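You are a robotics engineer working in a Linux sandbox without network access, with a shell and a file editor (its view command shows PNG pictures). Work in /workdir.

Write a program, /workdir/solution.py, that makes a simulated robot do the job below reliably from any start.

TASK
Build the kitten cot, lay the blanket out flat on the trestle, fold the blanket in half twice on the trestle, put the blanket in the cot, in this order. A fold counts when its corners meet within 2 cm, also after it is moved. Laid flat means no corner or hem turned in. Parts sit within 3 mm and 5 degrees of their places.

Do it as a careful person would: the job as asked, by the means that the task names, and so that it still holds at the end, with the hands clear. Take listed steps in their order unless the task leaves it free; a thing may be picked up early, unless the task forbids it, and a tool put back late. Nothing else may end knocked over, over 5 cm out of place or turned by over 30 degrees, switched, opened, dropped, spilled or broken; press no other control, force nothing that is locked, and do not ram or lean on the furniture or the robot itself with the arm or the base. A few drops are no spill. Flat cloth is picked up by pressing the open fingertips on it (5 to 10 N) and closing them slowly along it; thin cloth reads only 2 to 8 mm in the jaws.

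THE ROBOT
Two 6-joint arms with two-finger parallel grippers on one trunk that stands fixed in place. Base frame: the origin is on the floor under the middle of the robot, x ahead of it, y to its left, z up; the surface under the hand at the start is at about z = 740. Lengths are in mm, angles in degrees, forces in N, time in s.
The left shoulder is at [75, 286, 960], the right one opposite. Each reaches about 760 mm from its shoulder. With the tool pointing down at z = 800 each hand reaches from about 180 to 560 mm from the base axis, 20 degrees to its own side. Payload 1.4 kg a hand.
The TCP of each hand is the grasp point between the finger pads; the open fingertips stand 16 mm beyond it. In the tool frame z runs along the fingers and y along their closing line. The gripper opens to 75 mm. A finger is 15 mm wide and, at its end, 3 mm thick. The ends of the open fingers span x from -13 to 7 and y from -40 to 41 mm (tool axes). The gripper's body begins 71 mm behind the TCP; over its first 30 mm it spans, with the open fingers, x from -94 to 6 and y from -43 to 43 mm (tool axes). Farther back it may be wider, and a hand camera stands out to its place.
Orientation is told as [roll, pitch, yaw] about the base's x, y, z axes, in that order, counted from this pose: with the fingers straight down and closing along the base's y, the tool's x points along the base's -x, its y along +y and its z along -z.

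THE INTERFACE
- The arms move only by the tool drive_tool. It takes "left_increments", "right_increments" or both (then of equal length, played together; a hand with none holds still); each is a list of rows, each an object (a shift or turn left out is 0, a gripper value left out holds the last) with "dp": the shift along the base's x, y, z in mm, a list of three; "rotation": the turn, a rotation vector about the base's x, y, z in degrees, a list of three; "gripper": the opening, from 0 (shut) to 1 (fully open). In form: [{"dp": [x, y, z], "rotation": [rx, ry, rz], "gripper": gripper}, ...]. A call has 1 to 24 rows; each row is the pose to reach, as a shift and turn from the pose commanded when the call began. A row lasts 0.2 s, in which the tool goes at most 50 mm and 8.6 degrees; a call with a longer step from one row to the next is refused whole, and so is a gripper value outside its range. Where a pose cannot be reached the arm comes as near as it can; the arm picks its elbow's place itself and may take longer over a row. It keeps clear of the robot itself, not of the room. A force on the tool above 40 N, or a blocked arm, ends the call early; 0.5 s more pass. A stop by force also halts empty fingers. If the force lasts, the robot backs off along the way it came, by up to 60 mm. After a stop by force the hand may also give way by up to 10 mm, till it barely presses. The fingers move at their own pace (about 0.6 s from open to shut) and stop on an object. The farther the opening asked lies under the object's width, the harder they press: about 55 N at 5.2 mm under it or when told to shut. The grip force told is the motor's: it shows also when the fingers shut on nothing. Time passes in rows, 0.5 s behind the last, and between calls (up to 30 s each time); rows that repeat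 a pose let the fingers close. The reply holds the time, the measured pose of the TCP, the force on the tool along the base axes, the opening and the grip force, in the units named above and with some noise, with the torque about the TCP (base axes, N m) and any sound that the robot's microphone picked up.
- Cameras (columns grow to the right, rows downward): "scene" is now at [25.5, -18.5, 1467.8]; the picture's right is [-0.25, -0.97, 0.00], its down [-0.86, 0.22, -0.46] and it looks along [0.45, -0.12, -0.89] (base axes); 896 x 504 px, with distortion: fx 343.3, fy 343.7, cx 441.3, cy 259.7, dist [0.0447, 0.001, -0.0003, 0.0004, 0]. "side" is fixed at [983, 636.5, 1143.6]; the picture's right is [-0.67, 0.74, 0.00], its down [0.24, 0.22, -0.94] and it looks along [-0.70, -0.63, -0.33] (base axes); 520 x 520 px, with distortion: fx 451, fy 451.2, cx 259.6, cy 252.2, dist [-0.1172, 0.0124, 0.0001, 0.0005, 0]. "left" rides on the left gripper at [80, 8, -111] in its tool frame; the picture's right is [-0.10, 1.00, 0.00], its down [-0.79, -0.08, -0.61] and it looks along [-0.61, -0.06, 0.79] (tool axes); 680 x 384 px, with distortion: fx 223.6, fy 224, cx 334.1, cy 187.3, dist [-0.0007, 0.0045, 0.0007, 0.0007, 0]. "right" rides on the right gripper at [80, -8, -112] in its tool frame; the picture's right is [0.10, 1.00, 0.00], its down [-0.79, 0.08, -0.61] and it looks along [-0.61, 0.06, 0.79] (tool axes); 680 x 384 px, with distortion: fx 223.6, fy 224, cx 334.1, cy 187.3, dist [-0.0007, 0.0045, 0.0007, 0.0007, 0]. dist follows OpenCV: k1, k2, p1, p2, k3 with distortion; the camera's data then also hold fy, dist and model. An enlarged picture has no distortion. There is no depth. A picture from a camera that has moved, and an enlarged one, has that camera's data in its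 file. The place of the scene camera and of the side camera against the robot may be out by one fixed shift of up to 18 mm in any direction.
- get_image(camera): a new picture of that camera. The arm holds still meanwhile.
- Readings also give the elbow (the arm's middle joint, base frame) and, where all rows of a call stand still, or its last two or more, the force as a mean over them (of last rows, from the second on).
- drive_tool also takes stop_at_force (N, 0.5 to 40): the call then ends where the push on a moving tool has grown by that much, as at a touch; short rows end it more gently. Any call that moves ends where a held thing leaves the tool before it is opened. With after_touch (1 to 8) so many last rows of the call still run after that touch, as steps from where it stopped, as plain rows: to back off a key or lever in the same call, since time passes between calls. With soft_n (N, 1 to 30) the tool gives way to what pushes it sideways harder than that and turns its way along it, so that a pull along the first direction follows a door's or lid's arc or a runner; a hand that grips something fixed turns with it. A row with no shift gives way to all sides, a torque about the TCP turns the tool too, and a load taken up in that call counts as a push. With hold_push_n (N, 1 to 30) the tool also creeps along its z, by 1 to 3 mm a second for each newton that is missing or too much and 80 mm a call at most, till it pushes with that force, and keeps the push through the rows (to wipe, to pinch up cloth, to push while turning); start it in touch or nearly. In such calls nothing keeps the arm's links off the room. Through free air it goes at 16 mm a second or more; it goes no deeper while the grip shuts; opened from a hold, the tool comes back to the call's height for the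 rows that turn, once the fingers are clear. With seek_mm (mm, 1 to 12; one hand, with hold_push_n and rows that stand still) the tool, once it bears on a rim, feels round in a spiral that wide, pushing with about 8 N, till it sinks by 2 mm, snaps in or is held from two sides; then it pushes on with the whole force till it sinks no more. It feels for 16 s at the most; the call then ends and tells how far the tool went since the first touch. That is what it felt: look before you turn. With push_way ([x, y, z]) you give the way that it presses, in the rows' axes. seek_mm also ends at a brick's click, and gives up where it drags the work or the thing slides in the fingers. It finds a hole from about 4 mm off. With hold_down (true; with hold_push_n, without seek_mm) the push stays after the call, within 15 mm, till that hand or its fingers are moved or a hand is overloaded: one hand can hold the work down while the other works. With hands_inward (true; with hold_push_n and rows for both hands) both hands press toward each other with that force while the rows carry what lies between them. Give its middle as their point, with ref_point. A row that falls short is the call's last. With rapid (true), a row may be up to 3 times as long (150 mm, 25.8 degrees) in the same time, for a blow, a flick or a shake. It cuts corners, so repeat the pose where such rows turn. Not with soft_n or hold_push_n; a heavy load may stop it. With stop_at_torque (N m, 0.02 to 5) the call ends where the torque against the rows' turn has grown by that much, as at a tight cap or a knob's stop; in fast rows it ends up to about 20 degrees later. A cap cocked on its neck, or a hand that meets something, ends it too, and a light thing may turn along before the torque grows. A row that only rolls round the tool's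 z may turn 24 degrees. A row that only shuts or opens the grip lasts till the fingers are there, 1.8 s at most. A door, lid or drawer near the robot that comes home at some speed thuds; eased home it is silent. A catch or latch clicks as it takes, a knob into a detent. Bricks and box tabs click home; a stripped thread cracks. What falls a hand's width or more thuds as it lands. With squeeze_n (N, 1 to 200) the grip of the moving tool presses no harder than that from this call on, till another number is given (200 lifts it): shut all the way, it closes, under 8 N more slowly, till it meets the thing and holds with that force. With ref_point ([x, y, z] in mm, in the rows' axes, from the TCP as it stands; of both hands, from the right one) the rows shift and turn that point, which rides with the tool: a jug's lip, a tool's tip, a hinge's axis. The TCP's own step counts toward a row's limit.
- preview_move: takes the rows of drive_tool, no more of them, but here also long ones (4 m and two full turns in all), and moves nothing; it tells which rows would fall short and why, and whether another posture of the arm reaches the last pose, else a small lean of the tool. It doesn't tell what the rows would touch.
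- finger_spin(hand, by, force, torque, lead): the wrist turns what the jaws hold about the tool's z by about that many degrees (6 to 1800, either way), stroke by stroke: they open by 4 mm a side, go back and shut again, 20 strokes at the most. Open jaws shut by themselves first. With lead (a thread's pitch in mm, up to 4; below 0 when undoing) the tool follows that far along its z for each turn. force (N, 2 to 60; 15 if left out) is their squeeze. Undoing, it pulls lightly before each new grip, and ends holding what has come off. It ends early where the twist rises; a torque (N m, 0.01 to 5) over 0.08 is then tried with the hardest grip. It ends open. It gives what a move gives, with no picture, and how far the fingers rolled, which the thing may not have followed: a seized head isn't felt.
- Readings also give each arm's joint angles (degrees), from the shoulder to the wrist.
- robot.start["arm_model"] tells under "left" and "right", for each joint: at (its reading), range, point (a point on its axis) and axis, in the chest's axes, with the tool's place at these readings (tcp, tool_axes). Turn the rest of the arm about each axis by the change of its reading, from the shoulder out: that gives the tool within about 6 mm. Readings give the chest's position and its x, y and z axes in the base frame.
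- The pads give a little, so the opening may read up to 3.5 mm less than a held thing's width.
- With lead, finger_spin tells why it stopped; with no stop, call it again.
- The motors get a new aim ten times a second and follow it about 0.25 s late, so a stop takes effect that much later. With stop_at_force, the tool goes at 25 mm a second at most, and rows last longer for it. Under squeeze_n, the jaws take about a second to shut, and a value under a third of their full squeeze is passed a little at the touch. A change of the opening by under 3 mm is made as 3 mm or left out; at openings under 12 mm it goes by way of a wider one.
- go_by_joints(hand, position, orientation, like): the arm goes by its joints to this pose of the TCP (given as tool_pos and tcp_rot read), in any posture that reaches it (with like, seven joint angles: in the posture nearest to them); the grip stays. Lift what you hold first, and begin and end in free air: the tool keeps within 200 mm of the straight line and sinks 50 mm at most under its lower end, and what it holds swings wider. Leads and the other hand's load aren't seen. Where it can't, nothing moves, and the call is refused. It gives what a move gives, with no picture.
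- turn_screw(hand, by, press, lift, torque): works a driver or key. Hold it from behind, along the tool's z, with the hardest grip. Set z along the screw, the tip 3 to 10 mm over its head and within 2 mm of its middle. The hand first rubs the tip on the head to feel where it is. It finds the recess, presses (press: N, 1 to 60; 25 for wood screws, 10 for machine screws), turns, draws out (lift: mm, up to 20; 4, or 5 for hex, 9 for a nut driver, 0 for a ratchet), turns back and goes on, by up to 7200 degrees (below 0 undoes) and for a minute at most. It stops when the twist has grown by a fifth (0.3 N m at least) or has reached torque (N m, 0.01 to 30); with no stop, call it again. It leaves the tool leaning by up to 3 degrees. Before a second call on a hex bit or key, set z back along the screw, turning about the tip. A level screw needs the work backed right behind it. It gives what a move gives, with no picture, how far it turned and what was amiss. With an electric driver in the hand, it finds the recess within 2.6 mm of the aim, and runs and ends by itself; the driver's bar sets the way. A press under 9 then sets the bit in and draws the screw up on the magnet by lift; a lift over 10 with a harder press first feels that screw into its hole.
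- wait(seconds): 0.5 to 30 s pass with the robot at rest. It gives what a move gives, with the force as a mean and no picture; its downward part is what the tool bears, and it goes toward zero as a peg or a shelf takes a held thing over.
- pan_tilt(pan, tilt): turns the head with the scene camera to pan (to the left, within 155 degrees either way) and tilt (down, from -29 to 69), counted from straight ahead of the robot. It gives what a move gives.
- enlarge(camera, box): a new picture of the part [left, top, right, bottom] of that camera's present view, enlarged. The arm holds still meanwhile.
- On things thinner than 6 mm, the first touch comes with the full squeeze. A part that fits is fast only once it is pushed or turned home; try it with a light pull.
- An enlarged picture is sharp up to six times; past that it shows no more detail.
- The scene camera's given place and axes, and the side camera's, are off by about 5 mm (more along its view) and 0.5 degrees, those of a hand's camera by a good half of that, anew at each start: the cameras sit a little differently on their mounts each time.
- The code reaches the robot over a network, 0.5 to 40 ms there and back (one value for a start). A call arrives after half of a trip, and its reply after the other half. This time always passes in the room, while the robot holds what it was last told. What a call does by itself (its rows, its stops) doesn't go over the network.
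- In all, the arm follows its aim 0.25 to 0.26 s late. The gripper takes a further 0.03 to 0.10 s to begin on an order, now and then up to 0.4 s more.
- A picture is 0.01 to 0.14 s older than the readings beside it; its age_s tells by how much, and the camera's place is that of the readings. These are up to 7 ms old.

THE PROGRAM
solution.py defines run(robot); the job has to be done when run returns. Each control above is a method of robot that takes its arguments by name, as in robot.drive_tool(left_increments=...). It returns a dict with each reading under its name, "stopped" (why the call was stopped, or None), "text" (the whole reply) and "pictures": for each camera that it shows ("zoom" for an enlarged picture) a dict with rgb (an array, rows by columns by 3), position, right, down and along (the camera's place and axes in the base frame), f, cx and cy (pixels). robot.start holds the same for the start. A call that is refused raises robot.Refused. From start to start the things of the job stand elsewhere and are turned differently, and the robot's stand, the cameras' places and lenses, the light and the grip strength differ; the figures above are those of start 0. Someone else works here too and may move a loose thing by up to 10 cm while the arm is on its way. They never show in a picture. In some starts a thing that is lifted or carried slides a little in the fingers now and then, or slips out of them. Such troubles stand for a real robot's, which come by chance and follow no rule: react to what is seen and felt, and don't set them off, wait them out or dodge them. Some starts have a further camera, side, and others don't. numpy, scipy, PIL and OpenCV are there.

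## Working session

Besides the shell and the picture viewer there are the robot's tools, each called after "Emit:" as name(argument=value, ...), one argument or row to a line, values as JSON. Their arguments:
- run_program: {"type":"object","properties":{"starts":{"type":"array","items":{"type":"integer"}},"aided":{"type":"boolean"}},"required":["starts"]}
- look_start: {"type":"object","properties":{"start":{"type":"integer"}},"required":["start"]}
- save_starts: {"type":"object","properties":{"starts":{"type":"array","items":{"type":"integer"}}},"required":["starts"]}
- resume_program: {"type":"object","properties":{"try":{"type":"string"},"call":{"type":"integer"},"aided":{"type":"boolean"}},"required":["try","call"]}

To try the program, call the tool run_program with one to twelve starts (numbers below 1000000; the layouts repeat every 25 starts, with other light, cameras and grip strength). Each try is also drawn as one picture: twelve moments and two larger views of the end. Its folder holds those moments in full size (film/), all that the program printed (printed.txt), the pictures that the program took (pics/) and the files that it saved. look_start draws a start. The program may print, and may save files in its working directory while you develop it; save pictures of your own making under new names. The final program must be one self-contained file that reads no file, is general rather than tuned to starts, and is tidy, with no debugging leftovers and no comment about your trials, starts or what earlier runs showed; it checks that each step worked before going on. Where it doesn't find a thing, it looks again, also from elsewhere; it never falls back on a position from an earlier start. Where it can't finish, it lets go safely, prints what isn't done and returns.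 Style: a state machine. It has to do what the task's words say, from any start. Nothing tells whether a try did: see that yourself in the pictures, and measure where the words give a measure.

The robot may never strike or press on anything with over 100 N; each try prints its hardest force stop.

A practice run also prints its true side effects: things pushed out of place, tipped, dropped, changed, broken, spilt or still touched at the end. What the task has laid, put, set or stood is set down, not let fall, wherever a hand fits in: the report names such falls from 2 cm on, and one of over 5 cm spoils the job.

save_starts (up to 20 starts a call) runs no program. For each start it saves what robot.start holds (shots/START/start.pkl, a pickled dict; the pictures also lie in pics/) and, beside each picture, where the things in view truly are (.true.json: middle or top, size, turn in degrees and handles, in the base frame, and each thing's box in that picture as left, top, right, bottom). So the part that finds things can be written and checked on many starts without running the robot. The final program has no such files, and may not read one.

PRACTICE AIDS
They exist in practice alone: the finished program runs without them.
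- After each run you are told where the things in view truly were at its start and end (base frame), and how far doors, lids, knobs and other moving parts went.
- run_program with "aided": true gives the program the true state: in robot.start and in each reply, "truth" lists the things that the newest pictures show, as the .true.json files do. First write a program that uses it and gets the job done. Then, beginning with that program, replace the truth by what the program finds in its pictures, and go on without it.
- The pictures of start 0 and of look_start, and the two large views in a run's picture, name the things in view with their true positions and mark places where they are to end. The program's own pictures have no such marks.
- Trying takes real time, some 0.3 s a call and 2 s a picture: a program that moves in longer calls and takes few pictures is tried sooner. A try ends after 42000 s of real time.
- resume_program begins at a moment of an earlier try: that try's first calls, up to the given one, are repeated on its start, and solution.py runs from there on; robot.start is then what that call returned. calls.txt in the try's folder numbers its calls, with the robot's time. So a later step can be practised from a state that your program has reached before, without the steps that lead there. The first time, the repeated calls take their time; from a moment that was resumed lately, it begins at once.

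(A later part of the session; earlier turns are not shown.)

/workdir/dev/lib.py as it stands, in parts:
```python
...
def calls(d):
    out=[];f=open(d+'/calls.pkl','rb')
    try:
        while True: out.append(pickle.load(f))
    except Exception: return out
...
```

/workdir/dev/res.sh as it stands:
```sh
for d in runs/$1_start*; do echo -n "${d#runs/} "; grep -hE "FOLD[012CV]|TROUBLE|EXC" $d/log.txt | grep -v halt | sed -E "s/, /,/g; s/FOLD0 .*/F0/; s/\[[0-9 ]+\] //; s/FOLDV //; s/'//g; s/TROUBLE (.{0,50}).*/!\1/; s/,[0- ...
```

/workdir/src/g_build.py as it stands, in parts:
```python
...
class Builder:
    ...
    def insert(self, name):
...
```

```bash
cd /workdir; bash dev/res.sh 126; for s in 202 204; do echo == $s; grep -vE "checkpoint|calibration|hand (left|right)" runs/126_start$s/log.txt | cut -c1-220 | grep -nE "STATE|TROUBLE|Could|took|#|fetch|Not done" | head -60; done
```

```text
126_start200 F0 F1 A [27,-15] B [12,-8] F2 [9,-8] [-11,-4] [-7,-8] max 20 !the blankets corners cant be looked at [(peer,217) F2 [9,-8] [-12,-6] [-8,-9] max 20 FCOT [10,-30] [17,-40] [2,-24] max 44 F0 F1 A [14,2] B [11,2] F2 [9,6] [7,3] [-5,-10] max 20 !the blankets corners cant be looked at [(peer,217) F2 [8,7] [8,4] [-4,-11] max 22 FCOT [8,-2] [10,-16] [0,-22] max 22 
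126_start201 F0 F1 A [19,0] B [7,9] F2 [5,11] [21,14] [-5,8] max 27 FCOT [9,8] [18,7] [-3,7] max 21 !the blankets corners cant be looked at [(peer,217) 
126_start202 !no clear way for the arm [(pass_board,105),(pass_o !the hands cant meet [(pass_board,105),(pass_on,340 !stopped in row 11 (right hand): the force on the t !the boards are not in sight [(fetch_board,97),(see 
126_start204 !the headboard does not go into the posts [(insert_ 
126_start205 F0 F1 A [12,2] B [1,15] !the blankets corners cant be looked at [(peer,217) F2 [3,18] [16,11] [-1,-1] max 21 FCOT [4,7] [16,-6] [-1,-4] max 17 F0 F1 A [13,-7] B [8,-2] !the blankets corners cant be looked at [(peer,217) F2 [6,2] [0,12] [-7,4] max 13 FCOT [1,-6] [1,-2] [-8,-2] max 9 
126_start207 !a pose was out of reach [(pass_board,105),(pass_on F0 F1 A [14,2] B [7,13] !a pose was out of reach [(fold_twice,169),(fold_tw F0 
126_start209 F0 F1 A [17,-6] B [5,0] F2 [4,0] [11,8] [-7,-3] max 21 FCOT [8,-5] [13,-7] [-7,-5] max 20 !the blankets corners cant be looked at [(peer,217) 
126_start210 F0 F1 A [37,-19] B [10,9] F2 [6,10] [-140,-213] [-2,-5] max 266 !the blankets corners cant be looked at [(peer,217) F2 [5,10] [-128,-222] [-2,-5] max 267 FCOT [18,7] [-82,-278] [17,-21] max 301 
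126_start211 F0 F1 A [19,-8] B [5,7] !the blankets corners cant be looked at [(peer,217) F2 [10,11] [35,13] [5,10] max 37 !the blankets corners cant be looked at [(peer,217) F2 [9,11] [34,14] [5,10] max 36 FCOT [10,6] [24,-1] [5,2] max 24 !the blankets corners cant be looked at [(peer,217) 
126_start212 F0 F1 A [12,4] B [1,10] !the blankets corners cant be looked at [(peer,217) F2 [5,13] [10,10] [-1,-2] max 16 FCOT [10,10] [14,8] [0,-2] max 17 F0 F1 A [20,0] B [11,-4] F2 [9,-3] [-8,6] [-7,-13] max 19 FCOT [15,-15] [4,-6] [0,-9] max 21 !the blankets corners cant be looked at [(peer,217) 
126_start213 !the footboard does not go into the posts [(insert_ F0 !the blanket is out of reach [(fold_once,164),(fold F0 F1 A [17,-7] B [9,5] F2 [9,6] [-4,18] [-3,7] max 18 FCOT [13,-5] [13,2] [3,-1] max 14 
126_start214 !no corner of the blanket is within reach [(spread, F0 F1 A [26,15] B [17,-12] !the blankets corners cant be looked at [(peer,217) F2 [16,-9] [10,-1] [11,-22] max 24 FCOT [15,-15] [17,-13] [9,-26] max 27 !the blankets corners cant be looked at [(peer,217) 
== 202
6:[42 t=72.0 r=75] STATE FETCH_BOARD 
10:[46 t=81.9 r=87] took right 12.00 [-1.2 -0.8  1. ] 
13:[50 t=87.2 r=97] fetch headboard left 5.43 [ 60.   0. 103.] [ 0.2  0.  -1. ] 
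15:[56 t=97.5 r=106] took left 8.60 [0.1 0.6 2.3] 
17:[58 t=99.4 r=110] STATE PASS_BOARD 
21:[67 t=114.7 r=133] took right 8.60 [-1.9 -0.9  0.7] 
22:[69 t=120.2 r=141] STATE PASS_BOARD 
23:[69 t=120.2 r=141] STATE INSERT_BOARD 
51:[107 t=161.1 r=219] STATE CHECK_BOARD 
55:[111 t=165.0 r=225] STATE FETCH_BOARD 
57:[111 t=165.0 r=236] fetch footboard right 7.55 [-30.  -0.  49.] [ 0.7  0.  -0.7] 
59:[117 t=178.4 r=247] took right 8.40 [2.1 0.1 0.2] 
61:[119 t=180.6 r=251] STATE PASS_BOARD 
64:Could not pass the boards from hand to hand: no clear way for the arm.
65:TROUBLE no clear way for the arm [('pass_board', 105), ('pass_on', 346), ('approach', 114), ('travel', 223)]
66:[123 t=194.1 r=280] STATE PASS_BOARD 
67:Could not pass the boards from hand to hand: the hands can't meet.
68:TROUBLE the hands can't meet [('pass_board', 105), ('pass_on', 340)]
69:[124 t=198.2 r=289] STATE PASS_BOARD 
70:Could not pass the boards from hand to hand: the hands can't meet.
71:TROUBLE the hands can't meet [('pass_board', 105), ('pass_on', 340)]
72:[125 t=202.5 r=297] STATE PASS_BOARD 
73:Could not pass the boards from hand to hand: the hands can't meet.
74:TROUBLE the hands can't meet [('pass_board', 105), ('pass_on', 340)]
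75:[126 t=206.7 r=306] STATE PASS_BOARD 
76:Could not pass the boards from hand to hand: the hands can't meet.
77:TROUBLE the hands can't meet [('pass_board', 105), ('pass_on', 340)]
78:[127 t=210.9 r=314] STATE PASS_BOARD 
79:Could not pass the boards from hand to hand: the hands can't meet.
80:TROUBLE the hands can't meet [('pass_board', 105), ('pass_on', 340)]
81:[128 t=214.9 r=324] STATE PASS_BOARD 
85:[139 t=242.2 r=363] took left 13.20 [ 2.5 -1.5 -1. ] 
86:   # 140 drive_tool 244.4 ['heard: thud']
87:   # 141 drive_tool 247.3 ['stopped in row 11 (right hand): the force on the tool passed its limit at 42 N (the readings are from after the stop) (hand on the other arm); the commanded pose is now the measured one']
90:Could not pass the boards from hand to hand: stopped in row 11 (right hand): the force on the tool passed its limit at 42 N (the readings are from after the stop) (hand on the other arm); the commanded pose is now the me
91:TROUBLE stopped in row 11 (right hand): the force on the tool passed its limit at 42 N (the readings are from after the stop) (hand on the other arm); the com [('pass_board', 105), ('pass_on', 353), ('rest', 144), ('trav
92:[145 t=252.5 r=376] STATE PASS_BOARD 
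94:   # 146 drive_tool 257.1 ['stopped in row 5 (left hand): the force on the tool passed its limit at 42 N (the readings are from after the stop) (hand on the other arm); the commanded pose is now the measured one']
97:Could not pass the boards from hand to hand: stopped in row 5 (left hand): the force on the tool passed its limit at 42 N (the readings are from after the stop) (hand on the other arm); the commanded pose is now the meas
98:TROUBLE stopped in row 5 (left hand): the force on the tool passed its limit at 42 N (the readings are from after the stop) (hand on the other arm); the comma [('pass_board', 105), ('pass_on', 343), ('travel', 228), ('pl
99:[149 t=259.3 r=386] STATE PASS_BOARD 
101:   # 150 drive_tool 264.1 ['stopped in row 6 (left hand): the force on the tool passed its limit at 43 N (the readings are from after the stop) (hand on the other arm); the commanded pose is now the measured one']
104:Could not pass the boards from hand to hand: stopped in row 6 (left hand): the force on the tool passed its limit at 43 N (the readings are from after the stop) (hand on the other arm); the commanded pose is now the meas
105:TROUBLE stopped in row 6 (left hand): the force on the tool passed its limit at 43 N (the readings are from after the stop) (hand on the other arm); the comma [('pass_board', 105), ('pass_on', 343), ('travel', 228), ('pl
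106:[153 t=266.3 r=396] STATE PASS_BOARD 
108:   # 154 drive_tool 271.5 ['stopped in row 11 (left hand): the force on the tool passed its limit at 40 N (the readings are from after the stop) (hand on the other arm); the commanded pose is now the measured one']
111:Could not pass the boards from hand to hand: stopped in row 11 (left hand): the force on the tool passed its limit at 40 N (the readings are from after the stop) (hand on the other arm); the commanded pose is now the mea
112:TROUBLE stopped in row 11 (left hand): the force on the tool passed its limit at 40 N (the readings are from after the stop) (hand on the other arm); the comm [('pass_board', 105), ('pass_on', 343), ('travel', 228), ('pl
113:[157 t=273.9 r=406] STATE PASS_BOARD 
115:   # 158 drive_tool 278.8 ['stopped in row 12 (left hand): the force on the tool passed its limit at 40 N (the readings are from after the stop) (hand on the other arm); the commanded pose is now the measured one']
118:Could not pass the boards from hand to hand: stopped in row 12 (left hand): the force on the tool passed its limit at 40 N (the readings are from after the stop) (hand on the other arm); the commanded pose is now the mea
119:TROUBLE stopped in row 12 (left hand): the force on the tool passed its limit at 40 N (the readings are from after the stop) (hand on the other arm); the comm [('pass_board', 105), ('pass_on', 343), ('travel', 228), ('pl
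120:[160 t=281.7 r=415] STATE FETCH_BOARD 
125:Could not take the boards from the rack: the boards are not in sight.
126:TROUBLE the boards are not in sight [('fetch_board', 97), ('seek_rack', 330)]
127:[172 t=300.3 r=435] STATE FETCH_BOARD 
132:Could not take the boards from the rack: the boards are not in sight.
133:TROUBLE the boards are not in sight [('fetch_board', 97), ('seek_rack', 330)]
134:[182 t=310.5 r=449] STATE FETCH_BOARD 
139:Could not take the boards from the rack: the boards are not in sight.
== 204
6:[44 t=76.8 r=80] STATE FETCH_BOARD 
10:[50 t=89.9 r=105] took right 11.90 [-0.4 -2.1  0. ] 
13:[53 t=94.3 r=114] fetch headboard left 7.09 [30.  0. 94.] [ 0.2  0.  -1. ] 
15:[59 t=105.4 r=123] took left 8.40 [-0.8  0.8 -0.3] 
17:[61 t=107.3 r=127] STATE PASS_BOARD 
21:[71 t=126.9 r=156] took right 8.70 [-1.2 -0.3  1.8] 
22:[73 t=133.0 r=164] STATE PASS_BOARD 
23:[73 t=133.0 r=164] STATE INSERT_BOARD 
92:Could not slide the boards into the cot's posts: the headboard does not go into the posts.
93:TROUBLE the headboard does not go into the posts [('insert_board', 109), ('insert', 445)]
94:[164 t=213.7 r=337] STATE PASS_BOARD 
98:[175 t=241.6 r=404] took left 8.70 [ 0.4 -2.3  0.3] 
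99:[178 t=250.8 r=420] STATE PASS_BOARD 
103:[187 t=264.9 r=442] took right 8.40 [ 2.1 -0.9  1. ] 
104:[190 t=273.5 r=454] STATE PASS_BOARD 
105:[190 t=273.5 r=454] STATE INSERT_BOARD 
110:Could not slide the boards into the cot's posts: the cot is not in sight.
111:TROUBLE the cot is not in sight [('insert_board', 109), ('insert', 441), ('find_cot', 283)]
112:[197 t=283.8 r=471] STATE PASS_BOARD 
113:[197 t=283.8 r=471] STATE INSERT_BOARD 
118:Could not slide the boards into the cot's posts: the cot is not in sight.
119:TROUBLE the cot is not in sight [('insert_board', 109), ('insert', 441), ('find_cot', 283)]
120:[202 t=287.5 r=480] STATE PASS_BOARD 
121:[202 t=287.5 r=480] STATE INSERT_BOARD 
126:Could not slide the boards into the cot's posts: the cot is not in sight.
127:TROUBLE the cot is not in sight [('insert_board', 109), ('insert', 441), ('find_cot', 283)]
128:[207 t=290.6 r=487] STATE PASS_BOARD 
129:[207 t=290.6 r=487] STATE INSERT_BOARD 
134:Could not slide the boards into the cot's posts: the cot is not in sight.
135:TROUBLE the cot is not in sight [('insert_board', 109), ('insert', 441), ('find_cot', 283)]
136:[212 t=294.4 r=496] STATE PASS_BOARD 
137:[212 t=294.4 r=496] STATE INSERT_BOARD 
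142:Could not slide the boards into the cot's posts: the cot is not in sight.
143:TROUBLE the cot is not in sight [('insert_board', 109), ('insert', 441), ('find_cot', 283)]
144:[217 t=297.5 r=503] STATE PASS_BOARD 
145:[217 t=297.5 r=503] STATE INSERT_BOARD 
150:Could not slide the boards into the cot's posts: the cot is not in sight.
151:TROUBLE the cot is not in sight [('insert_board', 109), ('insert', 441), ('find_cot', 283)]
152:[222 t=301.5 r=512] STATE PASS_BOARD 
153:[222 t=301.5 r=512] STATE INSERT_BOARD 
158:Could not slide the boards into the cot's posts: the cot is not in sight.
159:TROUBLE the cot is not in sight [('insert_board', 109), ('insert', 441), ('find_cot', 283)]
160:[227 t=305.7 r=522] STATE PASS_BOARD 
161:[227 t=305.7 r=522] STATE INSERT_BOARD 
166:Could not slide the boards into the cot's posts: the cot is not in sight.
167:TROUBLE the cot is not in sight [('insert_board', 109), ('insert', 441), ('find_cot', 283)]
168:[232 t=309.5 r=530] STATE PASS_BOARD 
169:[232 t=309.5 r=530] STATE INSERT_BOARD 
174:Could not slide the boards into the cot's posts: the cot is not in sight.
175:TROUBLE the cot is not in sight [('insert_board', 109), ('insert', 441), ('find_cot', 283)]
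176:[237 t=312.5 r=538] STATE PASS_BOARD 
177:   # 243 drive_tool 324.5 ["right hand out of reach, approached as far as the arm can: row 8 (row 8: the arm would meet the robot's body; short by 7.0 mm and 1.0 degrees)"]
180:Not done: slide the boards into the cot's posts; check that the boards are seated; make room for the blanket; lay the blanket out flat; fold the blanket in half; fold the blanket in half again; draw the cot up to the bla
```

```bash
cd /workdir; sed -n 6,112p runs/126_start204/log.txt | grep -v checkpoint | cut -c1-230
```

```text
[12 t=13.7 r=19] calibration left 1 [14.1  3.6  2.3 -0.   0.1 -0.   1.6 -1.3  0.8] 1.28 
[14 t=17.4 r=23] hand left [ 1.8  3.8 -6.3] 0.69 
[14 t=17.4 r=23] calibration left 2 [17.8  5.6  0.6 -0.   0.3  0.   2.2 -1.1  0.5] 4.70 
[16 t=19.7 r=26] hand left [-1.4  2.1 -2.6] 0.79 
[16 t=19.7 r=26] calibration left 3 [18.3  5.   0.2  0.2  0.6  0.   2.4 -1.3  0.3] 5.82 
[18 t=22.6 r=29] hand left [-1.2  1.8 -2.8] 0.77 
[18 t=22.6 r=29] calibration left 4 [19.8  6.4 -0.7  0.   0.5  0.1  2.5 -1.1  0.4] 8.42 
[20 t=27.9 r=35] hand left [-1.5 -4.1 11.6] 0.94 
[20 t=27.9 r=35] calibration left 5 [20.6  7.2 -0.8 -0.2  0.4 -0.   3.  -1.1  0.3] 15.18 
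[23 t=35.0 r=41] hand left [-1.8  1.3  2.3] 0.88 
[23 t=35.0 r=41] calibration left 6 [20.6  7.4 -0.9 -0.2  0.3 -0.   3.  -1.1  0.4] 15.95 
[25 t=37.3 r=43] hand left [ 1.6 -1.3 -3.5] 0.87 
[25 t=37.3 r=43] calibration left 7 [20.5  7.2 -1.7 -0.2  0.4 -0.1  3.  -1.1  0.2] 18.20 
[27 t=44.8 r=50] postures right 291 
[29 t=48.4 r=53] hand right [5.7 8.3 2.5] 0.92 
[29 t=48.4 r=53] calibration right 1 [ 3.7 -3.7 -2.   0.   0.1  0.1  1.   3.3  1.7] 1.22 
[31 t=52.0 r=57] hand right [ 2.8 -2.8  1.6] 0.80 
[31 t=52.0 r=57] calibration right 2 [ 9.5 -3.1 -1.2 -0.4  0.3  0.1  1.5  2.6  2.6] 3.13 
[33 t=54.5 r=60] hand right [-0.9 -0.7 -0.5] 0.86 
[33 t=54.5 r=60] calibration right 3 [10.8 -3.  -1.5 -0.5  0.3  0.1  1.7  2.5  2.8] 3.61 
[35 t=58.4 r=63] hand right [-0.6 -0.6  3.8] 0.86 
[35 t=58.4 r=63] calibration right 4 [10.8 -2.  -0.8 -0.7  0.3  0.1  1.6  2.4  3. ] 5.41 
[38 t=65.4 r=69] hand right [-0.   1.2  2.9] 0.86 
[38 t=65.4 r=69] calibration right 5 [10.8 -1.  -0.7 -0.8  0.3  0.1  1.7  2.3  3. ] 6.38 
[40 t=68.1 r=72] hand right [ 1.5 -3.1  2.3] 0.68 
[40 t=68.1 r=72] calibration right 6 [11.7 -0.6 -0.7 -0.9  0.3  0.   2.   2.   3.2] 8.82 
[42 t=70.6 r=75] hand right [1.2 2.3 1.1] 0.72 
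[42 t=70.6 r=75] calibration right 7 [12.3 -0.2 -0.5 -0.9  0.2  0.2  1.9  2.1  3.1] 11.87 
[44 t=76.8 r=80] STATE FETCH_BOARD 
[44 t=76.8 r=80] reach inf 
[44 t=76.8 r=94] drag right 1.01 [ 304.4 -609.7  790. ] [ 0. -0. -1.] to [ 425.3 -530.1  740. ] -81.55 
[46 t=85.2 r=101] cot [ 435.1 -469.   740. ] -90.35 0.97 
[50 t=89.9 r=105] took right 11.90 [-0.4 -2.1  0. ] 
[53 t=94.3 r=112] cot [ 425.7 -520.7  740. ] -80.85 0.97 
[53 t=94.3 r=112] reach 0.47 
[53 t=94.3 r=114] fetch headboard left 7.09 [30.  0. 94.] [ 0.2  0.  -1. ] 
[55 t=100.8 r=119] board headboard 0.99 [-0.3 -0.1  0.3] [0.3 0.2 0.2] ERR [3.7 7.  4. ] -0.28 d001_board.jpg
[59 t=105.4 r=123] took left 8.40 [-0.8  0.8 -0.3] 
[61 t=107.3 r=127] board headboard 0.99 [-0.3 -1.1  0. ] [0.5 0.1 0.3] ERR [3.8 7.6 3.4] -0.17 d002_board.jpg
[61 t=107.3 r=127] STATE PASS_BOARD 
[61 t=107.3 r=129] meeting 4.35 [392.4  25.1 939.2] [ 0.9  0.3 -0.2] [-0.1  0.8  0.6] [-90.  -0.  49.] [ 1.   0.  -0.3] 
[63 t=112.9 r=136] board headboard 0.91 [ 8.2  0.4 -6.9] [-0.3 -5.  -0.9] ERR [2.7 7.3 1.6] -0.11 d003_board.jpg
[67 t=122.1 r=150] board headboard 1.00 [-0.5  0.7 -2.7] [ 0.1  0.3 -0.1] ERR [ 2.4  9.2 -0.3] -1.02 d004_board.jpg
[71 t=126.9 r=156] took right 8.70 [-1.2 -0.3  1.8] 
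[73 t=133.0 r=164] STATE PASS_BOARD 
[73 t=133.0 r=164] STATE INSERT_BOARD 
[75 t=136.9 r=171] cot [ 425.6 -520.5  740. ] -80.92 0.95 
[75 t=136.9 r=171] lookout 5.60 [-441.9 -267.3  222.4] 53.27 -10.89 
[79 t=144.5 r=182] view 0.80 [ 5.5 -1.1 10.4] [-0.5 -0.6  0.5] 
[79 t=144.5 r=182] board headboard 0.27 [ 21.6   6.  -12.9] [1.3 1.7 0.7] ERR [27.1 11.1 -0.2] -0.28 d005_board.jpg
[80 t=144.5 r=184] state [-0.3 -0.9 91.9 -0.3 -1.1 90.9] TRUE [-3.3 -7.5 78.5] 1.00 10 
[83 t=146.3 r=187] view 0.79 [ 5.1 -1.   9.3] [-0.5 -0.5  0.4] 
[83 t=146.3 r=187] board headboard 0.90 [-12.9  -4.  -12.7] [ 0.4 10.2 -0.2] ERR [ 2.  2. -1.] -1.08 d006_board.jpg
[84 t=148.8 r=190] feet [ 3.2  6.5 59.9  1.9 21.5 81.6] 
[85 t=149.8 r=191] feet [ 5.1  6.4 63.9  3.5 18.8 90.6] 
[86 t=150.6 r=192] feet [ 5.   6.6 64.3  3.4 19.4 91.1] 
[87 t=151.3 r=193] feet [ 5.1  6.3 63.4  3.3 19.9 91.8] 
[90 t=154.6 r=201] view 0.82 [ 4.  -0.4  9.7] [-0.7 -0.7  0.6] 
[90 t=154.6 r=201] board headboard 0.81 [-0.7 -2.7  6.4] [-0.3 -1.7  0.7] ERR [-5.  -0.7  0.8] 0.74 d007_board.jpg
[91 t=154.6 r=203] state [-1.9 -1.1 28.9 -3.6  2.3 58.5] TRUE [-5.9  1.7 42.5] 0.00 7 
[94 t=156.5 r=208] view 0.84 [3.6 0.8 9.6] [-0.5 -0.7  0.5] 
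[94 t=156.5 r=208] board headboard 0.78 [-1.  -2.1 -0.2] [-0.2 -0.  -0.5] ERR [-5.6 -0.7  1.6] 0.61 d008_board.jpg
[95 t=158.0 r=210] feet [-0.9 -0.9 25.2 -2.7 -0.1 56.2] 
[96 t=158.8 r=212] feet [-1.1 -0.8 27.8 -2.8  1.5 58. ] 
[97 t=159.5 r=213] feet [-1.1 -0.2 28.7 -2.8  3.2 59.2] 
[98 t=160.2 r=214] feet [-0.8 -0.3 30.  -2.4  3.1 59.1] 
[100 t=163.5 r=222] cot [ 428.7 -518.4  740. ] -80.97 0.96 
[102 t=163.5 r=224] view 0.84 [ 5.6 -0.8  9.6] [-0.7 -0.7  0.3] 
[102 t=163.5 r=224] board headboard 0.89 [ 0.   5.5 -2.9] [0.2 0.1 0.2] ERR [ 1.9  1.  -0.4] -0.43 d009_board.jpg
[103 t=163.5 r=226] state [ 3.9  1.9 37.2  3.2 -0.1 55.3] TRUE [-3.3 -1.4 46.5] 0.00 4 
[106 t=165.5 r=230] view 0.84 [ 4.9 -1.1  9.8] [-0.6 -0.6  0.4] 
[106 t=165.5 r=230] board headboard 0.90 [ 4.  -0.7 -0.8] [-0.2  0.1 -0.4] ERR [ 2.5  1.6 -0.8] -1.18 d010_board.jpg
[107 t=166.8 r=232] feet [ 0.6  1.  31.1 -0.5  5.2 54.9] 
[108 t=167.5 r=233] feet [-2.  -0.3 30.6 -3.1  6.5 54.5] 
[109 t=168.2 r=235] feet [-2.7 -0.  30.3 -3.8  5.9 54.2] 
[110 t=168.9 r=236] feet [-4.  -1.2 29.7 -5.2  6.  53.3] 
[112 t=172.2 r=243] cot [ 427.9 -513.6  740. ] -79.62 0.97 
[114 t=172.2 r=245] view 0.89 [ 5.2 -1.   9.7] [-0.7 -0.8  0.3] 
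[114 t=172.2 r=245] board headboard 0.91 [-4.2 -0.4  1.6] [0.2 0.  0.1] ERR [-1.2  0.1 -0.7] 0.21 d011_board.jpg
[115 t=172.2 r=246] state [ 0.5  0.  38.4 -0.1 -3.7 55.5] TRUE [-3.1  0.8 47.5] -1.00 4 
[118 t=174.4 r=251] view 0.88 [5.6 0.  8.9] [-0.8 -0.9  0.9] 
[118 t=174.4 r=251] board headboard 0.83 [-0.7 -5.   3.5] [ 0.1  0.1 -1.3] ERR [-5.6 -2.1  2.5] -0.37 d012_board.jpg
[119 t=176.1 r=254] feet [-3.5 -3.6 37.8 -5.5  4.  69.3] 
[120 t=177.0 r=256] feet [-2.6 -3.1 30.7 -4.5  2.2 62.1] 
[121 t=177.7 r=257] feet [-1.5 -2.7 30.7 -3.4 -0.6 62.9] 
[122 t=178.6 r=259] feet [-1.4 -1.3 30.8 -3.4  0.4 62.9] 
[124 t=181.9 r=266] cot [ 428.9 -512.4  740. ] -79.12 0.96 
[126 t=181.9 r=268] view 0.89 [ 6.  -0.4  9.3] [-0.7 -0.8  0.2] 
[126 t=181.9 r=268] board headboard 0.90 [ 0.2  6.2 -3.7] [-0.1  0.   2.1] ERR [0.5 0.4 0.2] -0.42 d013_board.jpg
[127 t=181.9 r=269] state [ 5.3  0.8 35.5  4.4 -1.1 56.4] TRUE [-1.5 -1.6 45.5] 0.00 5 
[130 t=183.6 r=273] view 0.89 [ 4.8 -1.3 10. ] [-0.7 -0.7  0.4] 
[130 t=183.6 r=273] board headboard 0.90 [ 3.3 -1.7 -0.1] [-0.3 -0.  -0.5] ERR [ 1.5 -0.  -1. ] -0.10 d014_board.jpg
[131 t=185.1 r=276] feet [ 1.1  1.3 28.1 -0.1  2.9 53.7] 
[132 t=186.0 r=278] feet [-1.  -1.3 27.4 -2.5  5.1 54.7] 
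[133 t=186.7 r=279] feet [-2.  -1.8 27.9 -3.5  5.4 54.9] 
[134 t=187.4 r=280] feet [-3.  -1.5 27.6 -4.2  4.2 52. ] 
[136 t=190.8 r=287] cot [ 428.7 -508.5  740. ] -78.12 0.96 
[138 t=190.8 r=288] view 0.92 [ 5.4 -1.1  9.7] [-0.8 -0.7  0.3] 
[138 t=190.8 r=288] board headboard 0.90 [-2.5  1.1  0.2] [ 0.1  0.1 -0. ] ERR [ 1.7  0.8 -0.6] -0.90 d015_board.jpg
[139 t=190.8 r=290] state [ 1.1  1.2 40.7  0.5 -3.  57.4] TRUE [-5.6 -1.1 49.5] 0.00 4 
[142 t=193.1 r=294] view 0.91 [5.6 0.4 8.8] [-0.8 -0.9  0.5] 
[142 t=193.1 r=295] board headboard 0.85 [-0.1 -3.9  4.3] [ 0.3 -0.2 -0.3] ERR [-5.6 -1.9  2.6] 1.09 d016_board.jpg
[143 t=194.4 r=297] feet [-3.3 -2.6 34.5 -4.9  4.3 62.7] 
```

```bash
cd /workdir; cat > /tmp/a.py <<'EOF'
import sys; sys.path.insert(0,'/workdir/dev')
from lib import *
last=None
for c in calls('runs/126_start209'):
    for o in c[3].get('truth',[]):
        if o['name']=='footboard':
            v=np.round(o['centre'][2]/3)
            if v!=last: print(c[0],c[1],c[3].get('t'),o['centre'],o['tilt'])
            last=v
EOF
python3 /tmp/a.py | tail -20; grep -nE "STATE|seat" runs/126_start209/log.txt | cut -c1-150 | head -40
```

```text
1 drive_tool 4.8 [371.0, 196.0, 781.0] 0
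126 drive_tool 193.6 [373.0, 196.0, 827.0] 0
128 drive_tool 197.7 [301.0, -67.0, 858.0] 16
130 drive_tool 198.6 [300.0, -71.0, 862.0] 17
139 drive_tool 220.2 [243.0, -587.0, 897.0] 1
141 drive_tool 226.0 [241.0, -591.0, 895.0] 1
146 drive_tool 231.2 [239.0, -596.0, 880.0] 6
150 drive_tool 235.5 [241.0, -590.0, 851.0] 7
154 drive_tool 236.6 [240.0, -590.0, 850.0] 7
160 drive_tool 242.4 [239.0, -591.0, 843.0] 8
165 drive_tool 244.4 [240.0, -593.0, 838.0] 11
167 drive_tool 246.4 [240.0, -594.0, 833.0] 13
174 drive_tool 257.7 [241.0, -594.0, 832.0] 13
35:[42 t=72.9 r=78] STATE FETCH_BOARD 
47:[59 t=102.1 r=118] STATE PASS_BOARD 
53:[69 t=122.9 r=148] STATE PASS_BOARD 
55:[69 t=122.9 r=148] STATE INSERT_BOARD 
87:[113 t=168.5 r=236] STATE CHECK_BOARD 
90:[118 t=174.8 r=244] seat 0.86 0.25 TRUE [-1.   0.   0.5] 0.00 0 
92:[118 t=174.8 r=244] STATE FETCH_BOARD 
99:[127 t=193.6 r=265] STATE PASS_BOARD 
105:[138 t=215.3 r=299] STATE PASS_BOARD 
107:[138 t=215.3 r=300] STATE INSERT_BOARD 
133:[174 t=257.7 r=376] STATE CHECK_BOARD 
136:[178 t=259.6 r=380] seat 10.86 1.39 TRUE [ 1.5 -5.1 29. ] -3.00 13 
138:[178 t=259.6 r=380] STATE MAKE_ROOM 
149:[194 t=292.8 r=414] STATE INSPECT 
152:[195 t=292.8 r=415] STATE SPREAD 
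176:[266 t=450.6 r=1219] STATE INSPECT 
179:[268 t=452.4 r=1221] STATE SPREAD 
195:[316 t=567.6 r=1693] STATE INSPECT 
200:[318 t=569.6 r=1696] STATE FOLD_ONCE 
216:[336 t=604.4 r=1827] STATE INSPECT 
224:[345 t=617.1 r=1840] STATE FOLD_TWICE 
240:[367 t=660.8 r=2061] STATE INSPECT 
249:[379 t=681.0 r=2078] STATE DRAW_COT_NEAR 
251:[385 t=701.9 r=2116] STATE INSPECT 
260:[394 t=712.6 r=2127] STATE DRAW_COT_NEAR 
274:[416 t=745.1 r=2172] STATE INSPECT 
278:[418 t=747.5 r=2174] STATE TUCK_IN 
295:[453 t=816.2 r=2526] STATE CHECK_BED 
300:[456 t=818.0 r=2529] STATE TIDY_UP 
319:[483 t=864.6 r=2625] STATE WITHDRAW 
```

```bash
cd /workdir; sed -n 92,138p runs/126_start209/log.txt | grep -v checkpoint | cut -c1-200; echo; sed -n 112,135p runs/126_start204/log.txt | grep -v checkpoint | cut -c1-200; grep -n "175 t\|178 t\|187 t\|19[0-9] t" runs/126_start204/log.txt | cut -c1-200; cat src/c_room.py
```

```text
[118 t=174.8 r=244] STATE FETCH_BOARD 
[118 t=174.8 r=244] reach 0.02 
[118 t=174.8 r=249] fetch footboard left 6.26 [120.   0.  22.] [ 0.  0. -1.] 
[122 t=187.8 r=258] board footboard 1.00 [-0.7 -0.3  0. ] [-0.2 -0.   0.1] ERR [1.2 2.8 1.7] 0.20 d014_board.jpg
[125 t=191.7 r=261] took left 8.20 [0.4 0.3 0.1] 
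[127 t=193.6 r=265] board footboard 1.00 [ 0.1 -0.5 -1.3] [-0.1 -0.4  0.4] ERR [1.5 3.4 1.3] -0.50 d015_board.jpg
[127 t=193.6 r=265] STATE PASS_BOARD 
[127 t=193.6 r=269] meeting 3.69 [284.5 -73.7 832.3] [ 0.4  0.9 -0.3] [0.2 0.2 1. ] [-75.  -0.  31.] [ 0.4  0.  -0.9] 
[129 t=197.7 r=275] board footboard 0.96 [ 0.5 -0.1  3.6] [0.1 0.3 0.3] ERR [0.9 1.4 4.5] 0.35 d016_board.jpg
[132 t=203.9 r=284] board footboard 0.96 [ 0.1  0.2 -1.2] [ 0.2  0.2 -0.2] ERR [1.9 1.9 3.4] 0.11 d017_board.jpg
[136 t=208.8 r=291] took right 8.50 [-0.2  0.1 -0.3] 
[138 t=215.3 r=299] STATE PASS_BOARD 
[138 t=215.3 r=300] STATE INSERT_BOARD 
[140 t=220.2 r=307] cot [ 409.  -566.9  740. ] -83.79 0.97 
[140 t=220.2 r=307] lookout 3.69 [-330.3  317.9  264.4] 47.19 -17.15 
[144 t=229.5 r=321] view 0.99 [8.9 0.1 8.5] [-0.5 -0.5  0.2] 
[144 t=229.5 r=322] board footboard 0.98 [-3.3  0.4 -1.9] [-0.2 -0.2  1.7] ERR [-1.6  4.1  2. ] 1.62 d018_board.jpg
[145 t=229.5 r=323] state [-2.9 -4.6 93.6 -3.   3.  94.5] TRUE [-1.5 -4.8 92. ] 0.00 1 
[148 t=231.2 r=326] view 0.99 [ 9.  -0.1  9. ] [-0.5 -0.5  0.1] 
[148 t=231.2 r=326] board footboard 0.83 [ 0.8 -0.   1.7] [-0.3 -0.6  0.4] ERR [-1.4  4.3  2.4] 1.32 d019_board.jpg
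[149 t=232.2 r=327] feet [ 6.6 -0.4 63.7  4.6 -0.8 96.3] 
[152 t=235.5 r=333] view 0.98 [ 9.2 -0.3  8.9] [-0.4 -0.6  0.2] 
[152 t=235.5 r=334] board footboard 0.78 [1.1 0.6 1.9] [-0.6 -0.4  0.6] ERR [-1.3  6.1  4.5] 2.57 d020_board.jpg
[153 t=235.5 r=335] state [ 2.4 -0.2 34.2 -0.2  2.4 71.6] TRUE [-3.5 -4.6 48. ] -2.00 7 
[156 t=236.6 r=337] view 0.98 [ 9.4 -0.7  8.9] [-0.4 -0.7  0.2] 
[156 t=236.6 r=338] board footboard 0.79 [-0.3  1.5  0.7] [-0.5 -0.4  0.6] ERR [-0.9  7.   5.2] 2.58 d021_board.jpg
[157 t=237.6 r=339] feet [ 2.6 -0.5 33.7  0.2 -0.3 69.6] 
[158 t=238.3 r=340] feet [ 2.5 -0.5 33.5  0.2 -0.3 68.1] 
[159 t=239.1 r=341] feet [ 2.1 -0.2 33.5 -0.1 -0.2 67.7] 
[161 t=242.4 r=348] cot [ 408.9 -566.8  740. ] -83.80 0.96 
[163 t=242.4 r=349] view 0.97 [ 9.7 -1.2  8.6] [-0.3 -0.7  0.3] 
[163 t=242.4 r=349] board footboard 0.70 [ -4.6   1.2 -18.2] [ 0.2  1.8 -0.7] ERR [ -2.1   7.6 -23.4] 2.24 d022_board.jpg
[164 t=242.4 r=351] state [-4.2  2.5 18.5 -4.3 -1.  14.7] TRUE [-1.7 -6.8 40. ] -3.00 8 
[168 t=246.4 r=358] cot [ 409.  -566.9  740. ] -83.79 0.96 
[170 t=246.4 r=359] view 0.93 [ 9.5 -1.6  9.3] [ 0.3 -0.7  0.7] 
[170 t=246.4 r=359] board footboard 0.52 [-6.6 -2.4 13.7] [-0.2 -3.  -0.4] ERR [ -8.6   5.3 -14.6] 2.56 d023_board.jpg
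[171 t=246.4 r=361] state [1.5 1.9 1.1 1.5 1.8 2.5] TRUE [ 1.4 -6.1 30. ] -3.00 13 
[174 t=257.7 r=376] STATE CHECK_BOARD 
[176 t=259.6 r=379] cot [ 409.1 -566.9  740. ] -83.74 0.92 
[177 t=259.6 r=379] board footboard 0.94 [ 2.2 -1.  10.6] [-0.7 -1.2 -0.3] ERR [ -0.    4.5 -18.4] 2.73 d024_board.jpg
[178 t=259.6 r=380] seat 10.86 1.39 TRUE [ 1.5 -5.1 29. ] -3.00 13 
[178 t=259.6 r=380] STATE MAKE_ROOM 

[143 t=194.4 r=297] feet [-3.3 -2.6 34.5 -4.9  4.3 62.7] 
[144 t=195.3 r=298] feet [-3.1 -0.6 33.  -4.9  4.5 63.3] 
[145 t=196.0 r=300] feet [-2.1  0.3 33.5 -3.9  5.1 64.1] 
[146 t=196.7 r=301] feet [-1.4  1.2 31.9 -3.3  4.4 63.4] 
[148 t=200.0 r=308] cot [ 431.3 -505.8  740. ] -78.14 0.95 
[150 t=200.0 r=310] view 0.92 [ 5.  -1.2  9.8] [-0.7 -0.7  0.2] 
[150 t=200.0 r=310] board headboard 0.91 [-0.3  5.  -5.1] [-0.4  0.3  0.9] ERR [ 1.7  0.  -0.3] -0.42 d017_board.jpg
[151 t=200.0 r=311] state [ 2.1  1.2 29.2  1.6 -0.7 45.4] TRUE [-4.4 -0.3 37.5] 0.00 4 
[156 t=205.8 r=322] cot [ 432.9 -506.5  740. ] -78.60 0.97 
[158 t=205.8 r=323] view 0.91 [ 5.7 -0.2  9.2] [-0.5 -0.9  0.4] 
[158 t=205.8 r=323] board headboard 0.92 [-0.7  0.   1.8] [-0.1  0.7  0.7] ERR [ 0.  -0.  -0.2] -0.40 d018_board.jpg
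[159 t=205.8 r=325] state [ 1.6  0.9 19.1  1.2 -0.9 33.6] TRUE [-2.7 -1.7 26.5] 0.00 4 
Could not slide the boards into the cot's posts: the headboard does not go into the posts.
TROUBLE the headboard does not go into the posts [('insert_board', 109), ('insert', 445)]
[164 t=213.7 r=337] STATE PASS_BOARD 
[164 t=213.7 r=342] meeting 10.98 [349.2 -23.5 900. ] [ 0.1  1.  -0.2] [0.1 0.2 1. ] [60.  0. 85.] [-0.9  0.  -0.5] 
[169 t=229.9 r=376] board headboard 0.88 [ 9.  -7.   5.4] [-0.3 -7.5 -5. ] ERR [-486.2 -105.8    2.3] 152.67 d019_board.jpg
[173 t=238.2 r=395] board headboard 0.91 [ 0.8  1.5 -1.8] [ 0.6 -0.   1.1] ERR [-518.3 -135.2   -0.1] 165.31 d020_board.jpg
[175 t=241.6 r=404] took left 8.70 [ 0.4 -2.3  0.3] 
[178 t=250.8 r=420] STATE PASS_BOARD 
[178 t=250.8 r=422] meeting 2.76 [264.7  45.7 859.8] [-0.1  1.  -0. ] [0.2 0.1 1. ] [-75.  -0.  94.] [ 0.9  0.  -0.5] 
[180 t=253.7 r=426] board headboard 0.98 [-1.   4.2  0.8] [ 0.1  0.5 -0.2] ERR [-638.4 -271.2    3.3] 161.08 d021_board.jpg
131:[175 t=241.6 r=404] took left 8.70 [ 0.4 -2.3  0.3] 
133:[178 t=250.8 r=420] STATE PASS_BOARD 
134:[178 t=250.8 r=422] meeting 2.76 [264.7  45.7 859.8] [-0.1  1.  -0. ] [0.2 0.1 1. ] [-75.  -0.  94.] [ 0.9  0.  -0.5] 
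137:[187 t=264.9 r=442] took right 8.40 [ 2.1 -0.9  1. ] 
139:[190 t=273.5 r=454] STATE PASS_BOARD 
141:[190 t=273.5 r=454] STATE INSERT_BOARD 
142:[193 t=279.5 r=463] cot [ 440.2 -552.6  740. ] -79.97 0.01 
143:[193 t=279.5 r=463] cot [ 437.6 -596.4  740. ] -85.90 0.05 
144:[195 t=279.5 r=467] cot [483.7 -37.8 740. ] -98.16 0.42 
145:[195 t=279.5 r=467] cot [483.7 -37.8 740. ] -98.16 0.42 
149:[197 t=283.8 r=471] STATE PASS_BOARD 
151:[197 t=283.8 r=471] STATE INSERT_BOARD 
152:[199 t=285.3 r=474] cot [ 442.4 -554.6  740. ] -79.48 0.01 
153:[199 t=285.3 r=474] cot [ 427.7 -592.2  740. ] -84.55 0.04 


# ---------------------------------------------------------------- clearances

class Boxes:
    """A set of obstacles, each given as a pose and the points that it spans there."""

    def __init__(self, items):
        self.items = list(items)

    def __add__(self, other):
        return Boxes(self.items + other.items)

    def distance(self, points):
        nearest = np.full(np.shape(points)[:-1], 1e3)
        for pose, corners in self.items:
            low, high = corners.min(0), corners.max(0)
            beyond = np.abs(apply(inverse(pose), points) - (low + high) / 2) - (high - low) / 2
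            nearest = np.minimum(nearest, norm(np.maximum(beyond, 0)) + np.minimum(beyond.max(-1), 0))
        return nearest

    def solids(self):
        return [apply(pose, corners) for pose, corners in self.items]


BEAM = block((-100, 160), (-402, 402), (840, 900))
BODY = [block((-100, 175), (-415, 415), (822, 912)), block((-90, 0), (-45, 45), (0, 1600)), block((-90, 80), (-80, 100), (1430, 1600))]
TABLE_TOP = Boxes([(np.eye(4), block((-2000, 2000), (-2000, 2000), (0, TABLE_Z)))])
FINGER_BALLS = np.array([(0, 2, 11, 5), (-5, 3, -2, 8), (-5, 6, -24, 11), (-28, 5, -20, 9),
                         (-8, 11, -48, 14), (-45, 11, -46, 14), (-82, 11, -52, 14)], float)
HAND_BALLS = np.array([(-15, 25, -78, 22), (-15, -25, -78, 22), (-73, 25, -80, 25), (-73, -25, -80, 25),
                       (-44, 0, -115, 34), (-50, 0, -166, 44), (86, 0, -120, 22), (40, 0, -120, 12)], float)
LINK_BALLS = np.array([(0, 0.25, 0, 36), (0, 0.45, 0, 36), (0, 0.65, 0, 38), (0, 0.83, 0, 43), (1, 0, 0, 48),
                       (1, 0.14, 30, 48), (1, 0.28, 48, 52), (1, 0.47, 35, 40), (1, 0.65, 22, 33),
                       (1, 0.82, 11, 33), (2, 0, 0, 45), (2, 0.85, 45, 34)])


def hand_balls(gap):
    return np.concatenate([HAND_BALLS] + [(FINGER_BALLS + (0, gap / 2, 0, 0)) * (1, s, 1, 1) for s in (-1, 1)])


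def arm_balls(hand, joints, gap=75.0, load=(), fingers=True):
    """Centres and radii of balls that cover the arm, its hand and a load (balls in the tool's frame)."""
    points, pose = arm_points(hand, joints)
    local = np.r_[hand_balls(gap) if fingers else HAND_BALLS, np.reshape(load, (-1, 4))]
    link, share = LINK_BALLS[:, 0].astype(int), LINK_BALLS[:, 1:2]
    spans = np.diff(points, axis=-2)[..., link, :]
    crooks = np.cross(unit(spans), about(2, np.radians(joints[..., :1]))[..., 1])
    centres = points[..., link, :] + share * spans + LINK_BALLS[:, 2:3] * crooks
    return np.concatenate([centres, apply(pose, local[:, :3])], -2), np.r_[LINK_BALLS[:, 3], local[:, 3]]


def clearance(balls, boxes):
    return (boxes.distance(balls[0]) - balls[1]).min(-1)


def between(first, second):
    """The least distance between two sets of balls."""
    distances = norm(first[0][..., :, None, :] - second[0][..., None, :, :])
    return (distances - first[1][:, None] - second[1]).min((-1, -2))


def sight(eye, points, balls):
    """For each point, by how much the line of sight to it passes the balls."""
    rays, centres = unit(points - eye), balls[0] - eye
    along = np.clip(rays @ np.swapaxes(centres, -1, -2), 40, norm(points - eye)[..., None])
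    return (norm(centres[..., None, :, :] - along[..., None] * rays[..., None, :]) - balls[1]).min(-1)


def shade(picture, balls, grow=0.0):
    """The pixels that balls hide."""
    mask = np.zeros(picture.size[::-1], np.uint8)
    ahead = (balls[0] - picture.eye) @ picture.pose[:3, 2] > balls[1] + grow + 10
    for centre, radius in zip(balls[0][ahead], balls[1][ahead]):
        ray = unit(centre - picture.eye)
        across = unit(np.cross(ray, picture.pose[:3, 0] + 0.01))
        rim = Rotation.from_rotvec(np.outer(np.arange(12) * np.pi / 6, ray)).apply(across * (radius + grow))
        cv2.fillConvexPoly(mask, hull_of(picture, centre + rim)[1].astype(np.int32), 1)
    return mask.view(bool)
```

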